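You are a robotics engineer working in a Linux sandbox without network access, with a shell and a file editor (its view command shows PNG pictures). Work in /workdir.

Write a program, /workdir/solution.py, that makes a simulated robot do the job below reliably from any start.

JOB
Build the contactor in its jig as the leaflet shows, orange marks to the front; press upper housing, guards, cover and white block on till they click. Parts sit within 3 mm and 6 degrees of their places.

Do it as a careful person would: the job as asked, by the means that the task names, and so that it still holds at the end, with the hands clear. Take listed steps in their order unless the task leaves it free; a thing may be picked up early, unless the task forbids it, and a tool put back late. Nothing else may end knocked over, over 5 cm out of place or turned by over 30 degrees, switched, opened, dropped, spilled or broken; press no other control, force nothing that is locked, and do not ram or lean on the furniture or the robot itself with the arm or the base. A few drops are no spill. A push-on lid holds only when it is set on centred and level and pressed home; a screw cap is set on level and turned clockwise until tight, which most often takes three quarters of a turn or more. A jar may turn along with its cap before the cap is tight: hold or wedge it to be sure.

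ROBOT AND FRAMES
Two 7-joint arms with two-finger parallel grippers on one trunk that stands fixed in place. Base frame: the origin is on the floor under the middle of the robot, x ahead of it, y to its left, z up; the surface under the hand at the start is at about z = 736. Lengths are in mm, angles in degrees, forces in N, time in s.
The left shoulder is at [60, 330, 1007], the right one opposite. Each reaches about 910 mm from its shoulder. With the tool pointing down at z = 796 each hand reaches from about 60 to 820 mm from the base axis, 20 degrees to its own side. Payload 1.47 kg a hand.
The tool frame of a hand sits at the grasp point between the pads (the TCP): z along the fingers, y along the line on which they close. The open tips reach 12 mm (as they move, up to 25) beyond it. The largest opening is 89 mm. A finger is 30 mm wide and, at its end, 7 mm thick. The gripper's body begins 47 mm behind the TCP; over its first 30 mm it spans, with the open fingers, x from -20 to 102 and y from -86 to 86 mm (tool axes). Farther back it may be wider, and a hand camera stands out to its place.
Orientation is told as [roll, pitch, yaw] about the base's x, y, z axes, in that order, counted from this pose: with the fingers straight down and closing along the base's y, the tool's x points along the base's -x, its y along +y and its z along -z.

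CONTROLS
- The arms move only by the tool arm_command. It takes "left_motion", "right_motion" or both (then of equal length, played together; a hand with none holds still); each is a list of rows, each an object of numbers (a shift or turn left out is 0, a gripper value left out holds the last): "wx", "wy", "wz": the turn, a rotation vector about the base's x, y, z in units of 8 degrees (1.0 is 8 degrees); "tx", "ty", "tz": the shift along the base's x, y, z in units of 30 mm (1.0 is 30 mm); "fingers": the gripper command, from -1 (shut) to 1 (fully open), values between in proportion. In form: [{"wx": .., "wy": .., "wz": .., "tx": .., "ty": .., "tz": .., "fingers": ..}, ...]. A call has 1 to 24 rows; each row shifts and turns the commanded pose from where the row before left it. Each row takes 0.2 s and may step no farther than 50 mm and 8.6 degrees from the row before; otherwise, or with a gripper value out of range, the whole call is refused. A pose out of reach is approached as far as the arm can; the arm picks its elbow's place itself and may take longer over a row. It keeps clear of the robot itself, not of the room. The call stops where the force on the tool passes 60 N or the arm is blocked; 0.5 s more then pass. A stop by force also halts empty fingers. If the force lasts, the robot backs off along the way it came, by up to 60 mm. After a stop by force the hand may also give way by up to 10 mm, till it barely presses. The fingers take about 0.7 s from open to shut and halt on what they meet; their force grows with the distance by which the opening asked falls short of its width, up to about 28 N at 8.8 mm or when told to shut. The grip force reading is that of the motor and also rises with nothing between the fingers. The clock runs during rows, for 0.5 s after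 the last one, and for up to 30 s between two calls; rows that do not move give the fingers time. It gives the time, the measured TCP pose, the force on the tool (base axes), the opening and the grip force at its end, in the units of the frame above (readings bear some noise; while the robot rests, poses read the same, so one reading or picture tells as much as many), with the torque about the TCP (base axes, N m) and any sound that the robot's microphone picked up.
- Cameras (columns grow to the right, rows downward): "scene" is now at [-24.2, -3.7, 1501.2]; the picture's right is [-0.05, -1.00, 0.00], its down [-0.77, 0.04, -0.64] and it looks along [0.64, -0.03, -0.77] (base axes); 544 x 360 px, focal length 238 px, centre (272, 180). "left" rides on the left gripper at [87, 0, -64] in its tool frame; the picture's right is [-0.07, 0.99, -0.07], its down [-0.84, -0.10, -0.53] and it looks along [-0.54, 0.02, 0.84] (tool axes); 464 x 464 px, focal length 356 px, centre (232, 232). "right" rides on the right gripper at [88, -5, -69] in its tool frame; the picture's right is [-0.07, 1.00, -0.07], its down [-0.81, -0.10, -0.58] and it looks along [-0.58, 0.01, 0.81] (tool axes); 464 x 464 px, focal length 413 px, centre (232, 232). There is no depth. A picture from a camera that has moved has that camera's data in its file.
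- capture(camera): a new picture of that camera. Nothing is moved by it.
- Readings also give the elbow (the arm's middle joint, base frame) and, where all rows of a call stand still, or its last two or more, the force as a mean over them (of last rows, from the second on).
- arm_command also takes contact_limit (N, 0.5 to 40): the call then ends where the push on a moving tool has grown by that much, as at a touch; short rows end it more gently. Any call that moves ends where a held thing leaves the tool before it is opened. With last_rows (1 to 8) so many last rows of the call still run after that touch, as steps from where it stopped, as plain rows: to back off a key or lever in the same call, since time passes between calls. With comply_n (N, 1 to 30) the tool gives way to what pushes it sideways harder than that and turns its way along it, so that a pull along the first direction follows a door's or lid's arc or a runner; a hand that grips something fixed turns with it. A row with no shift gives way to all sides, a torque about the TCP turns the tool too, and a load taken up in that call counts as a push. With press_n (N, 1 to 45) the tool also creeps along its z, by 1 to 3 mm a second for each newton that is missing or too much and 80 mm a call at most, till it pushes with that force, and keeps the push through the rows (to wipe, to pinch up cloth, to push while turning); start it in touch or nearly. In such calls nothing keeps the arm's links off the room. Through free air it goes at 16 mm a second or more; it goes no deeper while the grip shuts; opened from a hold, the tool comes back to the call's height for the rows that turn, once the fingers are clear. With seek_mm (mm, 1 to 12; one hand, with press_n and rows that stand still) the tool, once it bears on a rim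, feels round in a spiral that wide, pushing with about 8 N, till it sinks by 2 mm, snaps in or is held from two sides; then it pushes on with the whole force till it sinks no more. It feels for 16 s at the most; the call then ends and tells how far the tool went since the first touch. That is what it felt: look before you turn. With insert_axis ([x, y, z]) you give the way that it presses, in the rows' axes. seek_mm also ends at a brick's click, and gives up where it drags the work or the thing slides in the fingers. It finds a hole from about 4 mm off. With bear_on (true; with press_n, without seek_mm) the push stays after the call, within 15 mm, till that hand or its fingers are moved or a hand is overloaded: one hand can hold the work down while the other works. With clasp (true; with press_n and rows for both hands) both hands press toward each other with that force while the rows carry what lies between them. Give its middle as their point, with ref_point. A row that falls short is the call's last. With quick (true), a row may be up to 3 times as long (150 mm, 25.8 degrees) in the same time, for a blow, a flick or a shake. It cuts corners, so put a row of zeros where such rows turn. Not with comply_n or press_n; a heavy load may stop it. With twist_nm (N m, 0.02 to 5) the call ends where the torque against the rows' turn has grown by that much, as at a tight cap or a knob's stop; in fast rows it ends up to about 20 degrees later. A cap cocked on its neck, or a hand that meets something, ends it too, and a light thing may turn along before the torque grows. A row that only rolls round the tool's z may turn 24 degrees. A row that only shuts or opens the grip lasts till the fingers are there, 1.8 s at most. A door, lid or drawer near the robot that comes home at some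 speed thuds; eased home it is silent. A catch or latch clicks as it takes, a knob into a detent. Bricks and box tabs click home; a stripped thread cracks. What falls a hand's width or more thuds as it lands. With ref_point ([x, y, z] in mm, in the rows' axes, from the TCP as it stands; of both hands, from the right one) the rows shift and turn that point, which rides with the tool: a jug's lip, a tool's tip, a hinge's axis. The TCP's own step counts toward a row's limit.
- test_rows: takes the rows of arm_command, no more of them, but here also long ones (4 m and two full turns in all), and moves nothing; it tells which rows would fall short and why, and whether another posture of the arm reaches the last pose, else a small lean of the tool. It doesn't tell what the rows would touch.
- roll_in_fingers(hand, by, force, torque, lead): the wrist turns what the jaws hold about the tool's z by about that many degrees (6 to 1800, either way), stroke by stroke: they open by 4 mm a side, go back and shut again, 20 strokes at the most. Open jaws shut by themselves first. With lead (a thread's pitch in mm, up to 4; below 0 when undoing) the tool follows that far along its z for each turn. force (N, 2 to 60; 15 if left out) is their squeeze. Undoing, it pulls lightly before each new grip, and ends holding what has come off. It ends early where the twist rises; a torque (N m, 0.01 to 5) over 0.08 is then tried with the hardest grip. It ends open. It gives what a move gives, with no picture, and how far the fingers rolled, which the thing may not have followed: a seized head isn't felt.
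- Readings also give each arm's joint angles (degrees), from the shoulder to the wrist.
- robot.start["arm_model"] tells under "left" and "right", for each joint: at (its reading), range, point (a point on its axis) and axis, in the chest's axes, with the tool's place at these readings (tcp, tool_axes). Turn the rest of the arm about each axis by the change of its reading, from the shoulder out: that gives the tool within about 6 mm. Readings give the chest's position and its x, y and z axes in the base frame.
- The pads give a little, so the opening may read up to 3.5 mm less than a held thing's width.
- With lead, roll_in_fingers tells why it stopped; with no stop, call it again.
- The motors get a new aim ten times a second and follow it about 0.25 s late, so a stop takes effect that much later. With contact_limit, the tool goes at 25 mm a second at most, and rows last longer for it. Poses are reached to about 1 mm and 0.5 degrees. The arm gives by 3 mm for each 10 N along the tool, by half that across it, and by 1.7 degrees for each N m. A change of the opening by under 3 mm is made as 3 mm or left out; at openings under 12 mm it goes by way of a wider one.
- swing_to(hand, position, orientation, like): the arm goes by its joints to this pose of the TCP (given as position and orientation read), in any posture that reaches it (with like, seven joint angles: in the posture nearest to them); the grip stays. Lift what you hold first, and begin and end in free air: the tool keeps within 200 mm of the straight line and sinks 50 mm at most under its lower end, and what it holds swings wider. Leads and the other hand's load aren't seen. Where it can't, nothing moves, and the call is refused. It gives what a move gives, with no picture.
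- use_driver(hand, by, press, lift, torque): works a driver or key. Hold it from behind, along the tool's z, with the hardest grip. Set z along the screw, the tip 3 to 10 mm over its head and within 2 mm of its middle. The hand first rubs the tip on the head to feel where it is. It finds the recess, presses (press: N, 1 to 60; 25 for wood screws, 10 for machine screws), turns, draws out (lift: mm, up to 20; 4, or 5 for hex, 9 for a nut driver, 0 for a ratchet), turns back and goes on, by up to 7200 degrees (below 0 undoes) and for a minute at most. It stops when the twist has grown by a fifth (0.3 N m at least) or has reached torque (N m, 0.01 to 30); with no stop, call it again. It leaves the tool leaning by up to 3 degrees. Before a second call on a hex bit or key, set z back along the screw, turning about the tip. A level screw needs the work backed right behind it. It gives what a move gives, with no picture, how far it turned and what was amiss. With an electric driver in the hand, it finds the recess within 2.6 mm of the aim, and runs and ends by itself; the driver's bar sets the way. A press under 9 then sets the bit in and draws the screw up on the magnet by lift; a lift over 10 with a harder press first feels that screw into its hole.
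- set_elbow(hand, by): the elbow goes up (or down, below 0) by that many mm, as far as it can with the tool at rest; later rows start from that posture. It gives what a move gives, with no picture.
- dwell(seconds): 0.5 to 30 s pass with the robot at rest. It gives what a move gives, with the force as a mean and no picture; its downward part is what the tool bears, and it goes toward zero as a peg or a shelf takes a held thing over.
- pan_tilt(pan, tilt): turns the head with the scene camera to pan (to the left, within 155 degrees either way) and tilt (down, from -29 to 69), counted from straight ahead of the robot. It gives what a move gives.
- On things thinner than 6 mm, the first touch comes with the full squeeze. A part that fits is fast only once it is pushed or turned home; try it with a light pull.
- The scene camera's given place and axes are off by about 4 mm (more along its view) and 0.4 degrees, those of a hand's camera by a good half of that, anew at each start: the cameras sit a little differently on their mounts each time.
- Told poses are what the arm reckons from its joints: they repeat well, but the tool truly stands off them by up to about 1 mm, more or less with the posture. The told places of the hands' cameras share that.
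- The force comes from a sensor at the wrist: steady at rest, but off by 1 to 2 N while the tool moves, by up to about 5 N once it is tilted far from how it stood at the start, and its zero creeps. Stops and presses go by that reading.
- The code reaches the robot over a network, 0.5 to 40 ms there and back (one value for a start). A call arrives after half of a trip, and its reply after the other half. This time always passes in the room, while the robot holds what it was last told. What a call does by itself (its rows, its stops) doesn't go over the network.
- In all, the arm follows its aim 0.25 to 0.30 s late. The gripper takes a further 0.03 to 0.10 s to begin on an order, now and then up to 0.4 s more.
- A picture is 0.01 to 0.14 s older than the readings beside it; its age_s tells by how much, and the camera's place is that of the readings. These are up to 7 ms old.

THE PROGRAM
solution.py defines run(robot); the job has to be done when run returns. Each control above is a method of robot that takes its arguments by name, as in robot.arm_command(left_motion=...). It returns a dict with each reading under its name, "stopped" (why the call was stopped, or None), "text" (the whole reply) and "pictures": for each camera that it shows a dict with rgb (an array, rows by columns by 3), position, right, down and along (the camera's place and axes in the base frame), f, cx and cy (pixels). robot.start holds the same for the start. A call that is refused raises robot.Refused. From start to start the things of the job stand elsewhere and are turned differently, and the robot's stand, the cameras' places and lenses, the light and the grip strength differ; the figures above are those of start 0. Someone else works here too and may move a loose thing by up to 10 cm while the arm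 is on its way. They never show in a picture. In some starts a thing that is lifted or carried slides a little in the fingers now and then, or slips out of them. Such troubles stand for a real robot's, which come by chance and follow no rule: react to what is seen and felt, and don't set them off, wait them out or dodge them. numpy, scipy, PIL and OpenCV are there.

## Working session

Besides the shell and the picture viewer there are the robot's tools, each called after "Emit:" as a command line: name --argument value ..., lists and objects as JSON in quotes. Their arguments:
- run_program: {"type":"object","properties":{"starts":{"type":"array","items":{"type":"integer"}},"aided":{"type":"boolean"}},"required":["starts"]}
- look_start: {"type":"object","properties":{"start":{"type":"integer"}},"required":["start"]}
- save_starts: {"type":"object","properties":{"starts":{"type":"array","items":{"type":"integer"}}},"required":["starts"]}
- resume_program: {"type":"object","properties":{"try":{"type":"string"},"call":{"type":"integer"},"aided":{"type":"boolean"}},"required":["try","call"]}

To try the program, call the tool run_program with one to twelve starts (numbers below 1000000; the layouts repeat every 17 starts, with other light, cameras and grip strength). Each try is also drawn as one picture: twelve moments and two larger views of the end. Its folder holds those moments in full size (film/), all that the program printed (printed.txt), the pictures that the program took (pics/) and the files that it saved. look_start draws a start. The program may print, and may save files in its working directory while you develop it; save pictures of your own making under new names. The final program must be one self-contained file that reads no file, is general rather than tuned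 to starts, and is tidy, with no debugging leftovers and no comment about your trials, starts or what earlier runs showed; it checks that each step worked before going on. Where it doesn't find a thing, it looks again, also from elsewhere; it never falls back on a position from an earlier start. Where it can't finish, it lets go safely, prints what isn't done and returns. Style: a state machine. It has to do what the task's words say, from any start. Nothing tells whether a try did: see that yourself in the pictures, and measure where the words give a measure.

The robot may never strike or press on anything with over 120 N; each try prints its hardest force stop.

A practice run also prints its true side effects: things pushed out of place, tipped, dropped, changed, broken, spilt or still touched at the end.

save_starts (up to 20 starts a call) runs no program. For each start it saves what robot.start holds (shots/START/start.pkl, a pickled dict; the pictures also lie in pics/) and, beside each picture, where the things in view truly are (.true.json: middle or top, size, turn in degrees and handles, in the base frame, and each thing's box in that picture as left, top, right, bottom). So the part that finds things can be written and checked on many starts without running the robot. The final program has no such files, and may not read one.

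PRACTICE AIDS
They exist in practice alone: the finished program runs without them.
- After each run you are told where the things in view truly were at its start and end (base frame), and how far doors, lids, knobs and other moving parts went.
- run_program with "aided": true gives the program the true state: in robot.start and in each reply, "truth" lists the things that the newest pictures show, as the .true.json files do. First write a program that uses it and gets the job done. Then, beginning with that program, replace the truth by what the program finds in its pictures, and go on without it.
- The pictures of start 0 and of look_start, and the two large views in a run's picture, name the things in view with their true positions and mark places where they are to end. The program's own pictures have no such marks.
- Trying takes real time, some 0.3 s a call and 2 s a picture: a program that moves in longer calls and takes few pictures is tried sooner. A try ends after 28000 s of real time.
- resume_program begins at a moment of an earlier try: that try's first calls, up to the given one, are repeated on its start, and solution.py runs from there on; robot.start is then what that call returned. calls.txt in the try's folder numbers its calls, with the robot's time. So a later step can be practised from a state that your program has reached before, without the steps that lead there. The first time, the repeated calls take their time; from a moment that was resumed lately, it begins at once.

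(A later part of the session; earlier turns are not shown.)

```bash
cd /workdir && ls && wc -l src/* dev/*.py && cat build.sh && cat src/a_geometry.py src/b_parts.py
```

```text
build.sh
dev
pics
runs
shots
solution.py
src
start0
view
   185 src/a_geometry.py
   133 src/b_parts.py
   334 src/c_vision.py
   170 src/d_arm.py
   112 src/e_plan.py
   428 src/f_job.py
    19 dev/brief.py
    14 dev/ex1.py
    30 dev/ex2.py
    28 dev/ex3.py
    33 dev/ex4.py
    88 dev/fitdims.py
    34 dev/lib0.py
    55 dev/log.py
    34 dev/models.py
    44 dev/off.py
    20 dev/sheet.py
    17 dev/show.py
    12 dev/survey.py
    21 dev/t1.py
    16 dev/t10.py
    35 dev/t11.py
    18 dev/t12.py
     9 dev/t13.py
    11 dev/t14.py
    43 dev/t15.py
    18 dev/t16.py
    20 dev/t17.py
    20 dev/t18.py
    10 dev/t2.py
    32 dev/t3.py
    20 dev/t4.py
    14 dev/t5.py
    22 dev/t6.py
    10 dev/t7.py
    26 dev/t8.py
    28 dev/t9.py
  2163 total
#!/bin/bash
cd /workdir
if [ "$1" = final ]; then cat src/[a-z]_*.py | grep -v '#dev$' > solution.py; else cat src/[a-z]_*.py dev/log.py "$@" > solution.py; fi
python -m py_compile solution.py && wc -l solution.py; rm -rf __pycache__
from functools import cached_property
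from itertools import product
from typing import NamedTuple

import cv2
import numpy as np
from scipy.spatial.transform import Rotation

X, Y, Z = np.eye(3)


# ---------------------------------------------------------------- poses

def turn(vector):
    """Rotation matrix of a rotation vector in degrees."""
    return Rotation.from_rotvec(vector, degrees=True).as_matrix()


def turn_of(matrix):
    """Rotation vector, in degrees, of a rotation matrix."""
    return Rotation.from_matrix(matrix).as_rotvec(degrees=True)


def pose(position=(0, 0, 0), rotation=None):
    result = np.eye(4)
    result[:3, 3] = position
    if rotation is not None:
        result[:3, :3] = rotation
    return result


def upright(x, y, z, yaw):
    return pose((x, y, z), turn(Z * yaw))


def inverse(p):
    return pose(-p[:3, :3].T @ p[:3, 3], p[:3, :3].T)


def apply(p, points):
    return np.asarray(points) @ p[:3, :3].T + p[:3, 3]


def raised(p, height):
    return pose(Z * height) @ p


def swing(pivot, vector):
    """The motion that turns things about a point."""
    return pose(pivot, turn(vector)) @ pose(-pivot)


def blend(p, other, share):
    return pose(p[:3, 3] + share * (other - p)[:3, 3], turn(share * turn_of(other[:3, :3] @ p[:3, :3].T)) @ p[:3, :3])


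def first(pair):
    return pair[0]


def yaw_of(p):
    return np.degrees(np.arctan2(p[1, 0], p[0, 0]))


def tilt_of(p):
    return np.degrees(np.arccos(np.clip(p[2, 2], -1, 1)))


def wrap(angle, period=360):
    return (angle + period / 2) % period - period / 2


def length(vector):
    return np.linalg.norm(vector, axis=-1)


def unit(vector):
    return vector / np.maximum(length(vector), 1e-9)[..., None]


# ---------------------------------------------------------------- solid models

def outline(size, z, at=(0, 0)):
    """A level rectangle (size is a pair) or circle (size is a diameter), anticlockwise."""
    if np.ndim(size):
        points = np.array([(-1, -1), (1, -1), (1, 1), (-1, 1)]) * size / 2
    else:
        angles = np.arange(16) * np.pi / 8
        points = np.column_stack([np.cos(angles), np.sin(angles)]) * size / 2
    return np.column_stack([points + at, np.full(len(points), z)])


def block(colour, size, low, high, at=(0, 0), top=None):
    """A box or cylinder, tapered if its top has another size."""
    return [(colour, outline(size, low, at), outline(top or size, high, at))]


def walls(colour, outer, inner, low, high, top=None, mouth=None):
    """A hollow box or tube as mitred walls; top and mouth are its outer and inner size above."""
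    rims = [(outline(outer, low), outline(inner, low)), (outline(top or outer, high), outline(mouth or inner, high))]
    return [(colour, *(np.array([out[i - 1], out[i], ins[i], ins[i - 1]]) for out, ins in rims))
            for i in range(len(rims[0][0]))]


def blocks(colour, size, low, high, xs, ys=(0,), top=None):
    return [piece for x in xs for y in ys for piece in block(colour, size, low, high, (x, y), top)]


class Shape:
    """Convex pieces that rays can be cast at, with sample points along their edges.

    The first piece has the main colour. Pieces of a colour listed as rounded have no edges to look for.
    """

    def __init__(self, pieces, spacing=1.5, rounded=()):
        normals, anchors, colours, first, ends = [], [], [], [], []
        for colour, low, high in pieces:
            low_next, high_next = np.roll(low, -1, 0), np.roll(high, -1, 0)
            first.append(len(normals))
            normals += [-Z, Z, *unit(np.cross(low_next - low, high - low))]
            anchors += [low[0], high[0], *low]
            colours += [colour] * (len(low) + 2)
            if colour not in rounded:
                ends += [*zip(low, low_next), *zip(high, high_next), *zip(low, high)]
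        self.normals, self.colours, self.first = np.array(normals), np.array(colours), np.array(first)
        self.offsets = (self.normals * anchors).sum(1)
        self.piece = np.searchsorted(self.first, np.arange(len(normals)), 'right') - 1
        self.ends = np.array(ends)
        spans = self.ends[:, 1] - self.ends[:, 0]
        counts = (length(spans) / spacing + 0.6).astype(int)
        edge = np.repeat(np.arange(len(spans)), counts)
        share = np.concatenate([(np.arange(n) + 0.5) / max(n, 1) for n in counts])
        points = self.ends[edge, 0] + spans[edge] * share[:, None]
        keep = np.unique(points.round(2), axis=0, return_index=True)[1]
        self.edge, self.share = edge[keep], share[keep]
        self.points, self.tangents = points[keep], unit(spans[edge[keep]])
        self.low, self.high = self.ends.min((0, 1)), self.ends.max((0, 1))
        self.middle = (self.low + self.high) / 2
        self.radius = length(self.high - self.low) / 2
        self.colour = pieces[0][0]

    def cast(self, eye, targets, faces=True):
        """Distance from the eye to the first hit toward each target, and the face that is hit."""
        slope = unit(targets - eye).astype(np.float32) @ self.normals.T.astype(np.float32)
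        slope[slope == 0] = 1e-9
        reach = (self.offsets - self.normals @ eye).astype(np.float32) / slope
        entering = np.where(slope < 0, reach, np.float32(-np.inf))
        enter = np.maximum.reduceat(entering, self.first, 1)
        leave = np.minimum.reduceat(np.where(slope > 0, reach, np.float32(np.inf)), self.first, 1)
        enter[(enter > leave) | (enter < 0)] = 1e6
        if not faces:
            return enter.min(1)
        entering[self.piece != enter.argmin(1)[:, None]] = -np.inf
        return enter.min(1), entering.argmax(1)

    def distance(self, points):
        """About how far each point is outside the shape; below zero inside it."""
        return np.maximum.reduceat(points @ self.normals.T - self.offsets, self.first, 1).min(1)

    def visible_edges(self, eye, among=None):
        """Indices of the edge samples that show from the eye, and how plainly each does."""
        among = np.arange(len(self.points)) if among is None else among
        points = self.points[among]
        side = unit(np.cross(self.tangents[among], points - eye)) * 0.06
        depth_a, face_a = self.cast(eye, points + side)
        depth_b, face_b = self.cast(eye, points - side)
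        in_front = abs(np.minimum(depth_a, depth_b) - length(points - eye)) < 0.7
        bend = 1 - (self.normals[face_a] * self.normals[face_b]).sum(1)
        weight = np.where(bend > 0.2, 0.5 * np.minimum(bend, 1), 0.3 * (abs(depth_a - depth_b) > 3))
        weight[(self.colours[face_a] != self.colours[face_b]) | (np.maximum(depth_a, depth_b) > 1e5)] = 1
        shown = in_front & (weight > 0)
        return among[shown], weight[shown]

    def visible_faces(self, eye, count):
        """A grid of sight lines over the shape: where they land, and the colour there."""
        along = unit(self.middle - eye)
        across = unit(np.cross(along, (1, 0.01, 0.02)))
        axes = np.array([across, np.cross(along, across)])
        rays = self.ends.reshape(-1, 3) - eye
        spread = rays @ axes.T / (rays @ along)[:, None]
        grid = np.linspace(spread.min(0), spread.max(0), 2 * count + 1)[1::2]
        rays = unit(along + np.stack(np.meshgrid(*grid.T), -1).reshape(-1, 2) @ axes)
        depth, face = self.cast(eye, eye + rays)
        hit = depth < 1e5
        return eye + rays[hit] * depth[hit, None], self.colours[face[hit]]


# ---------------------------------------------------------------- the things of the job

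# Range of each colour in logarithms of red over green, blue over green, and brightness over the picture's.
COLOURS = {
    'black': ((-0.13, -0.04, -9), (0.07, 0.13, 0)), 'steel': ((-0.11, -0.05, -9), (0.08, 0.1, 0.3)),
    'grey': ((-0.06, -0.05, -0.5), (0.05, 0.05, 0.8)), 'label': ((-0.06, -0.08, -0.3), (0.05, 0.05, 9)),
    'white': ((-0.05, -0.12, 0), (0.07, 0.04, 9)), 'silver': ((-0.15, -0.06, -0.4), (0.05, 0.15, 9)),
    'wire': ((-0.07, -0.05, -0.4), (0.05, 0.05, 0.5)), 'sky': ((-0.35, 0.11, -0.4), (-0.08, 0.3, 9)),
    'red': ((0.5, -0.85, -9), (9, 0.35, 9)), 'orange': ((0.27, -9, -9), (9, -0.1, 9)),
    'copper': ((0.12, -9, -9), (1.25, -0.15, 9)), 'yellow': ((0.05, -9, -9), (0.9, -0.25, 9)),
    'brass': ((-0.03, -9, -9), (0.3, -0.2, 9)), 'green': ((-9, -9, -9), (-0.2, -0.15, 9)),
    'blue': ((-9, 0.33, -9), (-0.15, 9, 9))}


def both(value):
    return -value, value


# Nominal sizes in mm. Origin under the middle, x along the contactor, its front toward -y.
POLES = (-24, 0, 24)
POST_X = 37
RAIL_Y = 24
PLATE = 10
FLOOR = 4

JIG = Shape(
    block('white', (157.8, 102.4), -PLATE, -1) + block('white', (157.8, 102.4), -1, 0, top=(155.8, 100.4))
    + walls('white', (110.1, 72.3), (97.6, 59.6), 0, 7, mouth=(99.9, 61.9))
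    + block('orange', (40, 7.1), 0, 0.05, (0, -43.6)) + blocks('steel', 8, 0, 4, both(68), both(41.5)),
    spacing=3, rounded=['steel'])
MAGNET_TRAY = Shape(block('white', (259.6, 219.6), -FLOOR, 0) + walls('white', (259.6, 219.6), (253.6, 213.6), 0, 12), 5)
TOP_TRAY = Shape(block('sky', (265, 228), -FLOOR, 0) + walls('sky', (265, 228), (259, 222), 0, 6), 5)
LOWER = Shape(
    block('black', (96, 58), 0, 4) + walls('black', (96, 58), (87.2, 49.3), 4, 17)
    + walls('black', (91.1, 53.1), (87.2, 49.3), 17, 21)
    + walls('black', (91.1, 53.1), (87.2, 49.3), 21, 23, top=(87.21, 49.31))
    + walls('black', (61.8, 19.9), (57.5, 15.5), 4, 14, mouth=(59.9, 17.8))
    + blocks('black', 6.2, 4, 22, both(POST_X)) + blocks('black', 6.2, 22, 25, both(POST_X), top=3)
    + block('orange', (40, 0.1), 8, 14.7, (0, -29)), spacing=2.5)
CORE = Shape(
    block('steel', (56, 14), 0, 10) + block('steel', (14, 14), 10, 29) + block('steel', (14, 14), 29, 30, top=(12, 12))
    + blocks('steel', (9, 14), 10, 29, both(23.5)) + blocks('steel', (9, 14), 29, 30, both(23.5), top=(7, 12))
    + blocks('copper', (2.2, 12), 30, 30.05, both(23.5)))
COIL = Shape(
    walls('white', (35.8, 41.8), (17.1, 17.1), 26.2, 28) + walls('white', (35.8, 41.8), (17.1, 17.1), 0, 1.8)
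    + walls('white', (19, 19), (17.1, 17.1), 1.8, 26.2) + walls('yellow', (31, 36), (19, 19), 1.8, 26.2)
    + block('brass', (6, 5), 28, 28.05, (11, 17)) + block('brass', (6, 5), 28, 28.05, (-11, -17)), rounded=['yellow'])
SPRING = Shape(block('wire', 10.8, 0, 47.6), spacing=1)
ARMATURE = Shape(
    block('red', (85.6, 15.6), 14.5, 19) + block('red', (69.6, 9.7), 19, 31.5)
    + blocks('red', (6.3, 9.7), 31.5, 35.6, both(31.65)) + blocks('red', (6.3, 9.7), 35.6, 38.3, both(31.65), top=(3.5, 6.9))
    + blocks('red', (14.9, 9.7), 31.5, 35.6, both(12)) + blocks('red', (14.9, 9.7), 35.6, 38.3, both(12), top=(12.1, 6.9))
    + block('steel', (55.6, 13.6), 7.8, 14.5) + blocks('steel', (9, 13.6), 0, 7.8, both(23.3))
    + block('steel', (13.6, 13.6), 0, 7.8))
UPPER = Shape(
    walls('grey', (96, 58), (70.8, 11.2), 46, 48.2) + walls('grey', (96, 58), (92, 54), 0, 46)
    + block('black', (91, 53), 45.8, 46) + blocks('black', (74, 5), 48.2, 52.8, [0], both(RAIL_Y))
    + blocks('black', (74, 5), 52.8, 54, [0], both(RAIL_Y), top=(71.6, 2.6))
    + blocks('brass', (7.2, 12.3), 48.2, 48.25, POLES, both(15.5)) + blocks('grey', (5.3, 5.3), 48.2, 51.1, both(35), both(13))
    + block('orange', (40, 0.1), 1.5, 7.8, (0, -29)) + block('label', (50, 0.1), 16.8, 32.7, (0, -29)), spacing=2.5)
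BRIDGE = Shape(
    block('copper', (7.8, 26.9), 4, 13.4) + block('copper', (7.8, 26.9), 13.4, 13.9, top=(6.8, 25.9))
    + blocks('silver', (7.8, 7.7), 0, 4, [0], both(9.6)), spacing=1)
GUARD = Shape(block('blue', (77.7, 8.7), 0, 23) + blocks('black', 5.5, 23, 23.05, POLES), spacing=1.2)
COVER = Shape(block('black', (80, 36), 0, 33.7) + walls('black', (29.2, 23.2), (25.5, 19.5), 33.7, 37.8, mouth=(27.5, 21.6)))
AUXILIARY = Shape(
    block('white', (39.8, 29.8), 4.8, 23) + block('white', (39.8, 29.8), 23, 24, top=(37.8, 27.8))
    + block('white', (24, 18), 0, 4.8) + block('green', (12.1, 8.1), 24, 24.05)
    + blocks('silver', 4.9, 24, 24.05, both(13), both(9)))


class Hold(NamedTuple):
    """A box of the part that the pads can take: their closing axis, its size and top, and how deep they best reach."""
    axis: np.ndarray
    size: tuple
    top: float
    depth: float


class Press(NamedTuple):
    """Where the fingertips press a part home: their closing axis, their opening, and the height of the face."""
    axis: np.ndarray
    opening: float
    height: float


class Part(NamedTuple):
    """period is the turn after which it looks the same; lead how far above its seat it first engages."""
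    name: str
    shape: Shape
    holds: list
    period: float
    lead: float
    press: Press = None


class Step(NamedTuple):
    """A part, its place in the jig, and the shape that guides it there."""
    part: Part
    place: tuple
    guide: Shape


PARTS = {part.shape: part for part in [
    Part('lower housing', LOWER, [Hold(Y, (96, 58, 17), 17, 8), Hold(Z, (91, 53, 23), 23, 15)], 360, 7),
    Part('core', CORE, [Hold(Y, (56, 14, 30), 30, 15), Hold(X, (56, 14, 30), 30, 12)], 180, 11),
    Part('coil', COIL, [Hold(Y, (35.8, 41.8, 28), 28, 10), Hold(X, (35.8, 41.8, 28), 28, 10)], 180, 20),
    Part('spring', SPRING, [Hold(Y, (10.8, 10.8, 32), 47.6, 14)], 30, 22),
    Part('armature', ARMATURE, [Hold(Y, (69.6, 9.7, 16.6), 35.6, 13), Hold(X, (69.6, 9.7, 16.6), 35.6, 12),
                                Hold(X, (55.6, 13.6, 14.5), 14.5, 12)], 180, 7),
    Part('upper housing', UPPER, [Hold(Y, (96, 58, 48.2), 48.2, 22), Hold(Z, (74, 53, 54), 54, 15)], 360, 11,
         Press(Y, 21, 48.2)),
    Part('contact bridge', BRIDGE, [Hold(Y, (7.8, 26.9, 13.9), 13.9, 8), Hold(X, (7.8, 26.9, 13.9), 13.9, 10)], 180, 7),
    Part('guard', GUARD, [Hold(X, (77.7, 8.7, 23), 23, 14), Hold(Y, (77.7, 8.7, 23), 23, 9)], 180, 6, Press(X, 0, 23)),
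    Part('cover', COVER, [Hold(Y, (80, 36, 33.7), 33.7, 9), Hold(X, (80, 36, 33.7), 33.7, 18)], 180, 16, Press(X, 38, 33.7)),
    Part('white block', AUXILIARY, [Hold(Y, (39.8, 29.8, 19), 24, 14), Hold(X, (39.8, 29.8, 19), 24, 14)], 180, 5,
         Press(X, 0, 24))]}

STEPS = [Step(PARTS[shape], place, guide) for shape, place, guide in [
    (LOWER, (0, 0, 0), JIG), (CORE, (0, 0, 4), LOWER), (COIL, (0, 0, 14), CORE),
    *((SPRING, (x, 0, 4), LOWER) for x in both(POST_X)), (ARMATURE, (0, 0, 37.6), LOWER), (UPPER, (0, 0, 17), LOWER),
    *((BRIDGE, (x, 0, 65.6), ARMATURE) for x in POLES), *((GUARD, (0, y, 65), UPPER) for y in both(RAIL_Y)),
    (COVER, (0, 0, 65), UPPER), (AUXILIARY, (0, 0, 99), COVER)]]

FINGER = Shape(
    block('black', (30.3, 1.5), 6, 38, (0, 0.75)) + block('black', (22.5, 1.5), 2, 6, (0, 0.75), top=(30.3, 1.5))
    + block('black', (30.3, 5.5), 4, 38, (0, 4.25)) + block('black', (25.4, 5.5), 0.5, 4, (0, 4.25), top=(30.3, 5.5))
    + block('black', (17, 5.5), 7.5, 38, (0, 9.75)) + block('black', (24, 20), 36, 75, (0, 11), top=(24, 22)), spacing=2)
PALM = Shape(block('black', (44, 172), -77, -47) + block('black', (40, 40), -85, -47, (84, 0))
             + block('black', (76, 110), -150, -77) + block('black', (100, 100), -250, -150), spacing=100)
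TABLE = Shape(block('green', (4000, 4000), -300, 0), spacing=4000)
```

```bash
cd /workdir && cat src/c_vision.py
```

```text
# ---------------------------------------------------------------- seeing

class Body:
    """A shape at a pose: in the base frame, or in the tool's frame if it rides with the hand."""

    def __init__(self, shape, where, scale=1.0, riding=False):
        self.shape, self.pose, self.scale, self.riding = shape, where, scale, riding

    def copy(self, where=None):
        return Body(self.shape, self.pose if where is None else where, self.scale, self.riding)

    def point(self, nominal):
        return apply(self.pose, np.asarray(nominal) * self.scale)

    @property
    def middle(self):
        return self.point(self.shape.middle)

    @property
    def corners(self):
        return self.point(self.shape.ends.reshape(-1, 3))

    def distance(self, points):
        """How near the nearest of some points comes, if that is under 10 mm."""
        points = apply(inverse(self.pose), points) / self.scale
        near = ((points > self.shape.low - 10) & (points < self.shape.high + 10)).all(1)
        return min(10, self.shape.distance(points[near]).min()) if near.any() else 10


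class Relief:
    """The edges of a picture."""

    def __init__(self, picture):
        self.picture, self.fields = picture, {}

    def nearest(self, pixels, normals, blur):
        """How far along each normal there is an edge, and how surely."""
        span = np.ceil(2.5 * blur + 1)
        steps = np.arange(-span, span + 0.1, 0.5)
        profile = 0
        for aside in (-1.5, 0, 1.5):
            line = (pixels + aside * normals[:, ::-1] * (-1, 1))[:, None] + steps[:, None] * normals[:, None]
            profile += cv2.remap(self.picture, line.astype(np.float32), None, cv2.INTER_CUBIC,
                                 borderMode=cv2.BORDER_REPLICATE) / 3
        slope = np.sqrt(((profile[:, 2:] - profile[:, :-2]) ** 2).mean(2))
        before, here, after = slope[:, :-2], slope[:, 1:-1], slope[:, 2:]
        peak = (here > before) & (here >= after)
        offsets = steps[2:-2] + peak * 0.25 * (before - after) / np.minimum(before - 2 * here + after, -1e-6)
        pull = peak * here ** 2 / (here ** 2 + 16) * np.exp(-0.5 * (offsets / blur) ** 2)
        return (pull * offsets).sum(1) / (pull.sum(1) + 1e-9), pull.sum(1)

    def field(self, blur):
        """For each pixel a complex number: the edge strength round it, at twice the angle of the edge's normal."""
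        blur = 1.25 ** round(np.log(blur) / np.log(1.25))
        if blur not in self.fields:
            down, right = np.gradient(self.picture, axis=(0, 1))
            squared = ((right + 1j * down) ** 2).mean(2)
            squared /= abs(squared) + (2 + self.picture.mean(2) / 40) ** 2
            real, imaginary = (cv2.GaussianBlur(part, (0, 0), blur) for part in (squared.real, squared.imag))
            self.fields[blur] = (real + 1j * imaginary) * np.float32(np.hypot(1, blur / 2))
        return self.fields[blur]


def tones_of(rgb):
    red, green, blue = np.moveaxis(np.log(rgb + 4), -1, 0)
    return np.stack([red - green, blue - green, (red + green + blue) / 3], -1)


class View:
    """A picture and the camera that took it."""

    def __init__(self, picture, arm=None):
        axes = np.column_stack([picture['right'], picture['down'], picture['along']])
        self.told = pose(np.subtract(picture['position'], arm.offset if arm else 0), Rotation.from_matrix(axes).as_matrix())
        self.focal = picture['f']
        self.centre = np.array([picture['cx'], picture['cy']]) - 0.5
        self.rgb = cv2.GaussianBlur(picture['rgb'].astype(np.float32), (0, 0), 0.7)
        self.arm = arm
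        self.tool = self.told @ inverse(arm.mount) if arm else None
        self.fingers = arm.fingers() if arm else []
        self.slack = np.zeros(3)
        self.reliefs, self.likenesses = {}, {}

    @property
    def camera(self):
        return pose(self.slack) @ self.told @ self.arm.lens if self.arm else self.told

    @cached_property
    def cast(self):
        """The colour cast, judged by the brightest things that are not overexposed."""
        pixels = self.rgb[self.rgb.max(2) < 248]
        return np.median(tones_of(pixels[pixels.min(1) >= np.percentile(pixels.min(1), 96)]), 0)[:2]

    @cached_property
    def tones(self):
        cast = self.arm.cast if self.arm and self.arm.cast is not None else self.cast
        return tones_of(self.rgb) - np.float32([*cast, np.log(self.rgb.mean() + 4)])

    def likeness(self, colour):
        if colour not in self.likenesses:
            excess = (self.tones - np.clip(self.tones, *np.float32(COLOURS[colour]))) / np.float32([0.05, 0.05, 0.2])
            self.likenesses[colour] = np.exp(-(excess ** 2).sum(2))
        return self.likenesses[colour]

    def relief(self, shape):
        """Edges to compare the shape with. For a spring, the gaps between its turns are filled in."""
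        ribbed = shape.colour == 'wire'
        if ribbed not in self.reliefs:
            disc = cv2.getStructuringElement(cv2.MORPH_ELLIPSE, (5, 5))
            layers = [cv2.morphologyEx(self.rgb[..., :2], way, disc) for way in (cv2.MORPH_OPEN, cv2.MORPH_CLOSE)]
            self.reliefs[ribbed] = Relief(cv2.GaussianBlur(np.dstack(layers), (0, 0), 0.7) if ribbed else self.rgb)
        return self.reliefs[ribbed]

    def frame_of(self, body):
        """The body's pose in the camera's frame."""
        return inverse(self.arm.mount @ self.arm.lens if body.riding else self.camera) @ body.pose

    def pixels(self, points):
        """Where points of the camera's frame show."""
        return points[..., :2] / np.maximum(points[..., 2:], 1) * self.focal + self.centre

    def cells(self, points):
        """The same as indices into the flattened picture; points outside of it land on its border."""
        pixels = np.clip(self.pixels(points) + 0.5, 0, 2 * self.centre).astype(int)
        return pixels[..., 1] * self.rgb.shape[1] + pixels[..., 0]

    def open_pixels(self, known):
        """A mask of the pixels that neither the fingers nor the known bodies take up."""
        mask = np.zeros(self.rgb.shape[:2], np.float32)
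        mask[2:-2, 2:-2] = 1
        for body in [*known, *self.fingers]:
            corners = apply(self.frame_of(body), body.shape.ends.reshape(-1, 3) * body.scale)
            cv2.fillConvexPoly(mask, cv2.convexHull(self.pixels(corners).clip(-9000, 9000).round().astype(np.int32)), 0)
        return mask

    def shows(self, points, hiding, but=None):
        """Which points of the camera's frame lie in the picture with nothing in front of them."""
        shown = (abs(self.pixels(points) - self.centre) < self.centre - 4).all(1)
        rays = unit(points)
        for body in [*hiding, *self.fingers]:
            frame = self.frame_of(body)
            middle = apply(frame, body.shape.middle * body.scale)
            near = np.flatnonzero(shown & (length(np.cross(rays, middle)) < body.shape.radius))
            if body is not but and len(near):
                back = inverse(frame)
                depth = body.shape.cast(back[:3, 3] / body.scale, apply(back, points[near]) / body.scale, faces=False)
                shown[near] = depth * body.scale > length(points[near]) - 1
        return shown

    def project(self, body, index):
        """Some edge samples of the body: their places in the camera's frame, and their normals in the picture."""
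        frame = self.frame_of(body)
        points = apply(frame, body.shape.points[index] * body.scale)
        along = self.pixels(points + 0.1 * body.shape.tangents[index] @ frame[:3, :3].T) - self.pixels(points)
        return points, unit(along)[:, ::-1] * (-1, 1)

    def eye_of(self, body):
        return inverse(self.frame_of(body))[:3, 3] / body.scale

    def edges_of(self, body, hiding):
        index, weight = body.shape.visible_edges(self.eye_of(body))
        shown = self.shows(self.project(body, index)[0], hiding, body)
        if body.shape is FINGER:
            shown &= (weight == 1) & (body.shape.points[index, 2] < 20) & (body.shape.points[index, 1] < 7.1)
        return index[shown], weight[shown]

    def colours_of(self, body, hiding, count=36):
        """For sight lines that meet the body: the colour due there, and how well the picture has it."""
        points, colours = body.shape.visible_faces(self.eye_of(body), count)
        points = apply(self.frame_of(body), points * body.scale)
        shown = self.shows(points, hiding, body)
        cells = self.cells(points[shown])
        return colours[shown], np.array([self.likeness(c).flat[cell] for c, cell in zip(colours[shown], cells)])


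def agreement(views, body, hiding=()):
    """How well the pictures bear out the body's edges and colours, from 0 to 1."""
    edges, colours = np.array([0, 5.0]), np.array([0, 20.0])
    for view in views:
        index, weight = view.edges_of(body, hiding)
        points, normals = view.project(body, index)
        response = view.relief(body.shape).field(0.8).flat[view.cells(points)] * (normals @ (1, -1j)) ** 2
        edges += weight @ np.clip(2 * response.real, -1, 1), weight.sum()
        likeness = view.colours_of(body, hiding)[1]
        colours += likeness.sum(), len(likeness)
    return edges[0] / edges[1] * colours[0] / colours[1]


def scores(views, masks, body, shifts, step):
    """A rough agreement for the body at each of many shifts in the base frame."""
    shape = body.shape
    some = np.linspace(0, len(shape.points) - 1, min(len(shape.points), 300)).astype(int)
    edges, colours = np.zeros((2, 2, len(shifts)))
    for view, mask in zip(views, masks):
        moves = (shifts @ view.camera[:3, :3])[:, None]
        index, weight = shape.visible_edges(view.eye_of(body), some)
        points, normals = view.project(body, index)
        field = view.relief(shape).field(max(0.6, 0.55 * step * view.focal / length(view.eye_of(body))))
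        cells = view.cells(points + moves)
        shown = mask.take(cells)
        edges += ((field.take(cells) * shown) @ (weight * (normals @ (1, -1j)) ** 2)).real, (shown + 0.3) @ weight
        points, due = shape.visible_faces(view.eye_of(body), 10)
        cells = view.cells(apply(view.frame_of(body), points * body.scale) + moves)
        for colour in set(due):
            shown = mask.take(cells[:, due == colour])
            colours += (view.likeness(colour).take(cells[:, due == colour]) * shown).sum(1), (shown + 0.3).sum(1)
    return edges[0] / edges[1] * colours[0] / colours[1]


def search(views, body, attitudes, around, reach, known=(), count=4):
    """The likeliest places of a body on the level plane through a point, within reach of that point."""
    step = 0.06 * body.shape.radius + 0.6
    masks = [view.open_pixels(known) for view in views]
    line = np.arange(-reach, reach + step, step)
    places = np.stack(np.meshgrid(line, line, 0), -1).reshape(-1, 3)
    tiles = (places + reach) // (2 * (reach + step) / np.ceil(reach / max(50, body.shape.radius))) @ (1, 100, 0)
    places = places + around
    middles = places + body.copy(attitudes[0]).middle
    coloured = sum(cv2.blur(view.likeness(body.shape.colour) * mask, (9, 9)).take(
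        view.cells(apply(inverse(view.camera), middles))) for view, mask in zip(views, masks)) > 0.08 * len(views)
    results = []
    for tile in np.unique(tiles[coloured]):
        spots = places[coloured & (tiles == tile)]
        for attitude in attitudes:
            values = scores(views, masks, body.copy(pose(spots.mean(0)) @ attitude), spots - spots.mean(0), step)
            results.append((values.max(), body.copy(pose(spots[values.argmax()]) @ attitude)))
    best = []
    for _, candidate in sorted(results, key=first, reverse=True):
        if len(best) < count and all(gap(candidate, other) > 5 * step for other in best):
            best.append(candidate)
    return best


def gap(body, other):
    """How far the same shape's corners are apart in two poses."""
    return length(body.corners - other.corners).max()


def moved_by(step):
    return pose(step[:3], turn(step[3:]))


def fit(views, loose, hiding=(), blur=4.0, calibrate=False, scale_play=0.0):
    """Moves bodies until their edges lie on those of the pictures.

    loose lists (body, frame, play): the body may shift along and turn about the frame's axes by about
    play (mm, degrees). With calibrate, the hand camera's seat on its bracket is refined too, with the fingers as a gauge.
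    """
    bodies = [body for body, _, _ in loose]
    hiding = [*bodies, *(body for body in hiding if body not in bodies)]
    first_slack = 6 * len(loose)
    play = np.concatenate([*(play for _, _, play in loose), [0.25 * (len(views) > 1)] * 3 * len(views),
                           np.multiply((2.5, 2.5, 3.5, 0.4, 0.4, 0.4), calibrate), [scale_play]])
    stiffness = 1 / np.maximum(play, 1e-6) ** 2
    state = np.concatenate([np.zeros(first_slack), *(view.slack for view in views), np.zeros(7)])
    before = [body.copy() for body in bodies]
    lens = views[0].arm.lens if calibrate else None
    blurs = [*np.geomspace(blur, 0.8, 4 + int(4 * np.log(blur / 0.8))), 0.8, 0.8]
    for count, blur in enumerate(blurs):
        if count in (0, len(blurs) // 2):
            sights = [(i, k, body, *view.edges_of(body, hiding)) for i, view in enumerate(views)
                      for k, body in enumerate(bodies + view.fingers * calibrate)]
        matrix, vector = np.diag(stiffness), -stiffness * state
        for i, k, body, index, weight in sights:
            if not len(index):
                continue
            view, frame = views[i], views[i].frame_of(body)
            points, normals = view.project(body, index)
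            pixels = view.pixels(points)
            offset, sureness = view.relief(body.shape).nearest(pixels, normals, blur if k < len(loose) else blur ** 1.8)
            gain = np.column_stack([normals * view.focal, -(normals * (pixels - view.centre)).sum(1)]) / points[:, 2:]
            rows = np.zeros((len(index), len(state)))
            if k < len(loose):
                pivot = frame @ inverse(body.pose) @ loose[k][1]
                lever = points - apply(pivot, state[6 * k:6 * k + 3])
                rows[:, 6 * k:6 * k + 3] = gain @ pivot[:3, :3]
                rows[:, 6 * k + 3:6 * k + 6] = np.radians(np.cross(lever, gain)) @ pivot[:3, :3]
                rows[:, -1] = (gain * (points - frame[:3, 3])).sum(1) / body.scale
            rows[:, first_slack + 3 * i:first_slack + 3 * i + 3] = -gain @ view.camera[:3, :3] * (not body.riding)
            rows[:, -7:-1] = -np.hstack([gain, np.radians(np.cross(points, gain))])
            trust = weight * sureness / (sureness + 0.3) / (8 * blur ** 2)
            matrix += rows.T @ (rows * trust[:, None])
            vector += rows.T @ (trust * offset)
        state += np.linalg.solve(matrix, vector)
        for k, (body, frame, _) in enumerate(loose):
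            body.pose = frame @ moved_by(state[6 * k:6 * k + 6]) @ inverse(frame) @ before[k].pose
            body.scale = before[k].scale + state[-1]
        for i, view in enumerate(views):
            view.slack = state[first_slack + 3 * i:first_slack + 3 * i + 3].copy()
        if calibrate:
            views[0].arm.lens = lens @ moved_by(state[-7:-1])
    for view in views:
        view.slack = np.zeros(3)


def locate(views, body, attitudes, around, reach, known=(), rise=1.5, count=4):
    """Searches for a body that rests on a level plane. Returns its agreement and the body as it lies."""
    best = 0, None
    for candidate in search(views, body, attitudes, around, reach, known, count):
        blur = max(1.5, 0.07 * body.shape.radius * views[0].focal / length(views[0].eye_of(candidate)))
        fit(views, [(candidate, pose(candidate.middle), (10, 10, rise, 0, 0, 15))], known, blur)
        if all(other.distance(candidate.middle[None]) > 0 for other in known):
            best = max(best, (agreement(views, candidate, known), candidate), key=first)
    return best


def spun(attitude=np.eye(4), period=180, step=7.5):
    """An attitude at all turns about the vertical."""
    return [upright(0, 0, 0, yaw) @ attitude for yaw in np.arange(0, period, step)]


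def resting(body, tipping):
    """The attitude of the body tipped by a rotation vector, with its middle over the origin and its foot at zero."""
    tipped = body.copy(pose(rotation=turn(tipping)))
    return pose((*-tipped.middle[:2], -tipped.corners[:, 2].min())) @ tipped.pose


def exposure(views, body, hiding):
    """The share of the body that the pictures should show."""
    return np.mean([len(view.colours_of(body, hiding, 12)[0]) / len(body.shape.visible_faces(view.eye_of(body), 12)[0])
                    for view in views])


def face_forward(views, body, hiding=()):
    """Turns the body by half a turn if its orange mark shows on the other side. Returns how clear that is."""
    evidence = []
    for where in (body.pose, body.pose @ upright(0, 0, 0, 180)):
        marks = np.concatenate([likeness[due == 'orange'] for due, likeness in
                                (view.colours_of(body.copy(where), hiding, 80) for view in views)])
        evidence.append(((marks - 0.35).sum() / (len(marks) + 15), where))
    body.pose = max(evidence, key=first)[1]
    return abs(evidence[0][0] - evidence[1][0])
```

```bash
cd /workdir && cat src/d_arm.py src/e_plan.py
```

```text
# ---------------------------------------------------------------- moving

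DOWNWARD = np.diag([-1.0, 1.0, -1.0])
WIDEST = 88.8
ARM_LENGTH, WRIST_BACK, WRIST_ASIDE = 648.9, 247, 76
JOINT_STIFFNESS = np.array([1.0, 0.75, 0.6, 0.75, 1.0, 1.5, 0.8]) * 1e6


def tip_reach(opening):
    """How far the fingertips reach beyond the TCP; they swing on links of 55 mm."""
    return np.sqrt(55 ** 2 - (opening / 2 - 9) ** 2) - 29.6


def fingers_at(opening):
    tip = pose((0, opening / 2, tip_reach(opening)), DOWNWARD)
    return [Body(FINGER, upright(0, 0, 0, yaw) @ tip, riding=True) for yaw in (0, 180)]


def heading_of(tool):
    """The tool's turn about the vertical."""
    return np.degrees(np.arctan2(-tool[1, 0] - tool[0, 1], tool[1, 1] - tool[0, 0]))


def lean_of(tool):
    """What is left of the tool's turn besides its heading, as a rotation vector."""
    return turn_of(turn(-heading_of(tool) * Z) @ tool[:3, :3] @ DOWNWARD)


def row_between(start, goal):
    step = [*(goal[:3, 3] - start[:3, 3]) / 30, *turn_of(goal[:3, :3] @ start[:3, :3].T) / 8]
    return dict(zip(('tx', 'ty', 'tz', 'wx', 'wy', 'wz'), map(float, step)))


class Arm:
    """One arm with its gripper and camera. aim is the commanded pose, from which rows count."""

    def __init__(self, robot, hand):
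        self.robot, self.hand, self.reply = robot, hand, robot.start
        self.side = 1 if hand == 'left' else -1
        self.shoulder = np.array([60, 330 * self.side, 1007.0])
        self.offset, self.lens, self.cast = np.zeros(3), np.eye(4), None
        self.aim, self.clicks = self.tool, 0
        picture = robot.start['pictures'].get(hand) or robot.capture(camera=hand)['pictures'][hand]
        self.mount = inverse(self.tool) @ View(picture).told

    def read(self, name):
        return np.array(self.reply[f'{self.hand}_{name}'])

    @property
    def tool(self):
        rotation = Rotation.from_euler('xyz', self.read('orientation'), degrees=True).as_matrix()
        return pose(self.read('position') - self.offset, rotation @ DOWNWARD)

    @property
    def opening(self):
        return float(self.read('grip_width'))

    def fingers(self):
        return fingers_at(self.opening)

    def look(self):
        return View(self.robot.capture(camera=self.hand)['pictures'][self.hand], self)

    def bearing(self, point):
        return np.degrees(np.arctan2(*(point - self.shoulder)[1::-1]))

    def winding(self, tool):
        """How far the wrist is wound from its stop, where the camera would look straight outward."""
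        return self.side * (heading_of(tool) - self.bearing(tool[:3, 3])) % 360

    def path(self, goals, step=45.0, angle=8.0):
        """Poses from the aim through the goals, never winding the wrist across its stop."""
        poses = [self.aim]
        for goal in goals:
            ends = [np.array([*p[:3, 3], *lean_of(p), self.bearing(p[:3, 3]) + self.side * self.winding(p)])
                    for p in (poses[-1], goal)]
            change = ends[1] - ends[0]
            count = int(max(length(change[:3]) / step, length(change[3:]) / angle)) + 1
            for values in np.linspace(*ends, count + 1)[1:]:
                poses.append(pose(values[:3], turn(Z * values[6]) @ turn(values[3:6]) @ DOWNWARD))
        return poses

    def command(self, rows, **options):
        self.reply = self.robot.arm_command(**{self.hand + '_motion': rows}, **options)
        sounds = self.reply.get('heard') or ''
        self.clicks += sounds.count('snap') - sounds.count('pop')
        LOG.call(self, rows, options)  #dev
        return self.reply['stopped']

    def move(self, *goals, opening=None, step=45.0, rest=1, loaded=False, **options):
        """Moves through the goals. Returns why the robot stopped early, or None."""
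        poses = self.path(goals, step)
        poses += poses[-1:] * rest
        grip = {} if opening is None else {'fingers': float(np.clip(2 * opening / WIDEST - 1, -1, 1))}
        rows = [row_between(start, goal) | grip for start, goal in zip(poses, poses[1:])]
        stopped = None
        while rows and not stopped:
            stopped, rows = self.command(rows[:24], **options), rows[24:]
        if stopped or not (loaded or self.is_at(poses[-1])):
            self.aim = self.tool
        else:
            self.aim = blend(poses[-1], self.tool, 0 if loaded or not goals else 0.5)
        return stopped

    def is_at(self, goal):
        miss = inverse(goal) @ self.tool
        return length(miss[:3, 3]) < 3 and length(turn_of(miss[:3, :3])) < 1.5

    def feel(self, goal, limit=4, step=1.5):
        """Moves slowly toward the goal until the tool meets something. Returns why it stopped early, or None."""
        return self.move(goal, step=step, rest=0, contact_limit=limit)

    def give(self):
        """How a force (N) and torque (N mm) at the TCP shift (mm) and turn (radians) the tool, the joints being springs."""
        model, chain, joints = self.robot.start['arm_model'][self.hand], np.eye(4), []
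        for point, axis, change in zip(model['point'], model['axis'], self.read('joint angles') - model['at']):
            point, axis = apply(chain, point), chain[:3, :3] @ axis
            joints.append((point, axis))
            chain = swing(point, axis * change) @ chain
        jacobian = np.array([[*np.cross(axis, apply(chain, model['tcp']) - point), *axis] for point, axis in joints])
        return jacobian.T @ (jacobian / JOINT_STIFFNESS[:, None])

    def bear(self, point, force, firmly=False):
        """With the tool in touch at the point, changes its aim so that the force on it reads as given."""
        def yielding(load):
            return self.give() @ [*load, *np.cross(point - self.tool[:3, 3], load)]

        step, options = yielding(self.read('force') - force), {'rest': 2}
        if firmly:
            way = unit(yielding(Z)[:3])
            step[:3] -= way * step[2] / way[2]
            options = {'rest': 5, 'press_n': float(np.clip(force @ way, 1, 45)), 'insert_axis': (-way).tolist()}
        goal = pose(self.aim[:3, 3] + step[:3], turn(np.degrees(step[3:])) @ self.aim[:3, :3])
        stopped = self.move(blend(self.aim, goal, 0.5), goal, loaded=True, **options)
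        LOG.bear(self, force)  #dev
        return stopped

    def set_opening(self, opening):
        return self.move(opening=opening, rest=2)

    def spare_reach(self, tool):
        shoulder = apply(inverse(tool), self.shoulder)
        return ARM_LENGTH - np.hypot(shoulder[2] + WRIST_BACK, length(shoulder[:2]) - WRIST_ASIDE)

    def strain(self, tool):
        """A cost that grows as the tool leans, the arm nears full stretch or the wrist its stop."""
        lean = 180 - tilt_of(tool)
        spare, unwound = self.spare_reach(tool), 180 - abs(self.winding(tool) - 180)
        outward = unit(tool[:2, 2]) @ unit((tool[:3, 3] - self.shoulder)[:2])
        if spare < 2 or spare > 380 or unwound < 12 or lean > 71 or lean > 36 and (outward < 0.4 or unwound < 90):
            return np.inf
        return lean / 20 + (max(0, lean - 55) / 10) ** 2 + (max(0, 16 - spare) / 5) ** 2 + (max(0, 55 - unwound) / 20) ** 2

    def eased(self, tool, pivot=None):
        """The pose, with the fingers leaned outward about a point as far as it takes to reach it."""
        pivot = tool[:3, 3] if pivot is None else pivot
        axis = np.cross(unit((pivot - self.shoulder) * (1, 1, 0)), Z)
        leaned = [swing(pivot, axis * lean) @ tool for lean in range(40)]
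        return next((p for p in leaned if self.spare_reach(p) > 15), leaned[-1])

    def viewpoint(self, target, distance, winding, lean=0):
        """The tool pose from which the camera looks at the target, with the wrist kept off its stop."""
        rotation = turn(Z * (self.bearing(target) + self.side * np.clip(winding, 25, 335))) @ turn(Y * lean) @ DOWNWARD
        return self.eased(pose(target - rotation @ apply(self.mount, Z * distance), rotation), target)

    @property
    def parking(self):
        return pose((330, 520 * self.side, 1020), turn(Z * 90 * self.side) @ DOWNWARD)


# ---------------------------------------------------------------- choosing a grip

class Grip(NamedTuple):
    """The tool's pose in the part's frame, and the width between the pads."""
    cost: float
    pose: np.ndarray
    width: float


class Target(NamedTuple):
    """A pose to bring a part to, from a height above it: its seat, or a place on a tray to grip it anew."""
    cost: float
    pose: np.ndarray
    lift: float
    is_seat: bool


class Plan(NamedTuple):
    cost: float
    arm: Arm
    body: Body
    grip: Grip
    opening: float
    target: Target


def tool_axes(closing, lean):
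    along = turn(closing * lean) @ (Y if closing[2] else -Z)
    return np.column_stack([np.cross(closing, along), closing, along])


def grips_on(body):
    """The ways to take a part from above or from the side, the firmest first."""
    grips = []
    for (rank, hold), flip, lean in product(enumerate(PARTS[body.shape].holds), (1, -1), range(-180, 180, 5)):
        axes, half = tool_axes(flip * hold.axis, lean), np.multiply(hold.size, body.scale / 2)
        if body.pose[2, :3] @ axes[:, 2] < -0.3:
            width = 2 * half @ hold.axis
            entry = Z * (hold.top * body.scale - half[2]) - axes[:, 2] / (abs(axes[:, 2]) / half).max()
            for depth, aside in product(np.arange(hold.depth * body.scale, 3.5, -1.2), (0, -5, 5, -10, 10)):
                cost = 2 * rank + 7 * (1 - depth / hold.depth / body.scale) + abs(aside) / 5
                grips.append(Grip(cost, pose(entry + axes @ (aside, 0, depth - tip_reach(width)), axes), width))
    return sorted(grips, key=first)


class Surroundings:
    """The things that the hand has to keep clear of."""

    def __init__(self, things):
        self.things = things
        self.points = np.vstack([thing.point(thing.shape.points[::3]) for thing in things])

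    def crowding(self, tool, *openings):
        """A cost that grows as the hand comes near things; it may come nearer to what the parts stand on."""
        hand = apply(tool, np.vstack([*(finger.point(FINGER.points) for w in openings for finger in fingers_at(min(w, WIDEST))),
                                      PALM.ends.reshape(-1, 3)]))
        room = min(Body(PALM, tool).distance(self.points) - 3,
                   *(thing.distance(hand) * (1 if thing.shape in PARTS else 1.7) for thing in self.things))
        return max(0, 3.5 - room) ** 2 / 2 if room > 0.3 else np.inf


def same_poses(part, where):
    return [where @ upright(0, 0, 0, yaw) for yaw in range(0, 360, part.period)]


def cheapest(options, extra, limit):
    """The best (cost, item) under the limit, once an extra cost is added that is only worked out where it matters."""
    best = limit, None
    for cost, item in sorted(options, key=first):
        if cost < best[0]:
            best = min(best, (cost + extra(item), item), key=first)
    return best


def plan_setting(arm, grip, targets, surroundings, limit):
    """The cheapest of the targets for a part in this grip."""
    tools = [(target, target.pose @ grip.pose) for target in targets]
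    return cheapest([(target.cost + max(arm.strain(tool), arm.strain(raised(tool, target.lift))), target) for target, tool in tools],
                    lambda target: surroundings.crowding(target.pose @ grip.pose, grip.width, grip.width + 5), limit)


def plan_transfer(arms, body, targets, surroundings, limit):
    """The cheapest way under the limit for one of the arms to take the body to one of the targets, or None."""
    best, itself, least = None, Surroundings([body.copy(np.eye(4))]), min(targets, key=first).cost
    sources = same_poses(PARTS[body.shape], body.pose)
    for grip, arm in product(grips_on(body), arms):
        cost = grip.cost + (length(body.middle - arm.shoulder) - min(length(body.middle - a.shoulder) for a in arms)) / 50
        if cost + least >= limit:
            continue
        strains = [max(arm.strain(source @ grip.pose), arm.strain(raised(source @ grip.pose, 30))) for source in sources]
        taking, way = cheapest(
            [(strain + (14 - gap) / 6, (source, grip.width + gap)) for strain, source in zip(strains, sources) for gap in (14, 7)],
            lambda way: surroundings.crowding(way[0] @ grip.pose, grip.width, way[1]), limit - cost - least)
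        if way and itself.crowding(grip.pose, grip.width + 3) < np.inf:
            setting, target = plan_setting(arm, grip, targets, surroundings, limit - cost - taking)
            if target:
                limit = cost + taking + setting
                best = Plan(limit, arm, body.copy(way[0]), grip, way[1], target)
    return best


def plan_press(arms, body, working):
    """The arm, and its tool's pose, with the fingertips set on the body where it is pressed home."""
    press, options = PARTS[body.shape].press, []
    for arm, flip, lean in product(arms, (1, -1), range(-20, 21, 5)):
        axes = tool_axes(flip * press.axis, lean)
        corner = axes @ (-13 * np.sign(axes[2, 0].round(3)), 0, tip_reach(press.opening * body.scale))
        tool = upright(*body.point(Z * press.height), yaw_of(body.pose)) @ pose(-corner, axes)
        options.append((arm.strain(tool) + abs(lean) + 3 * (arm is not working), arm, tool))
    return min(options, key=first)[1:]
```

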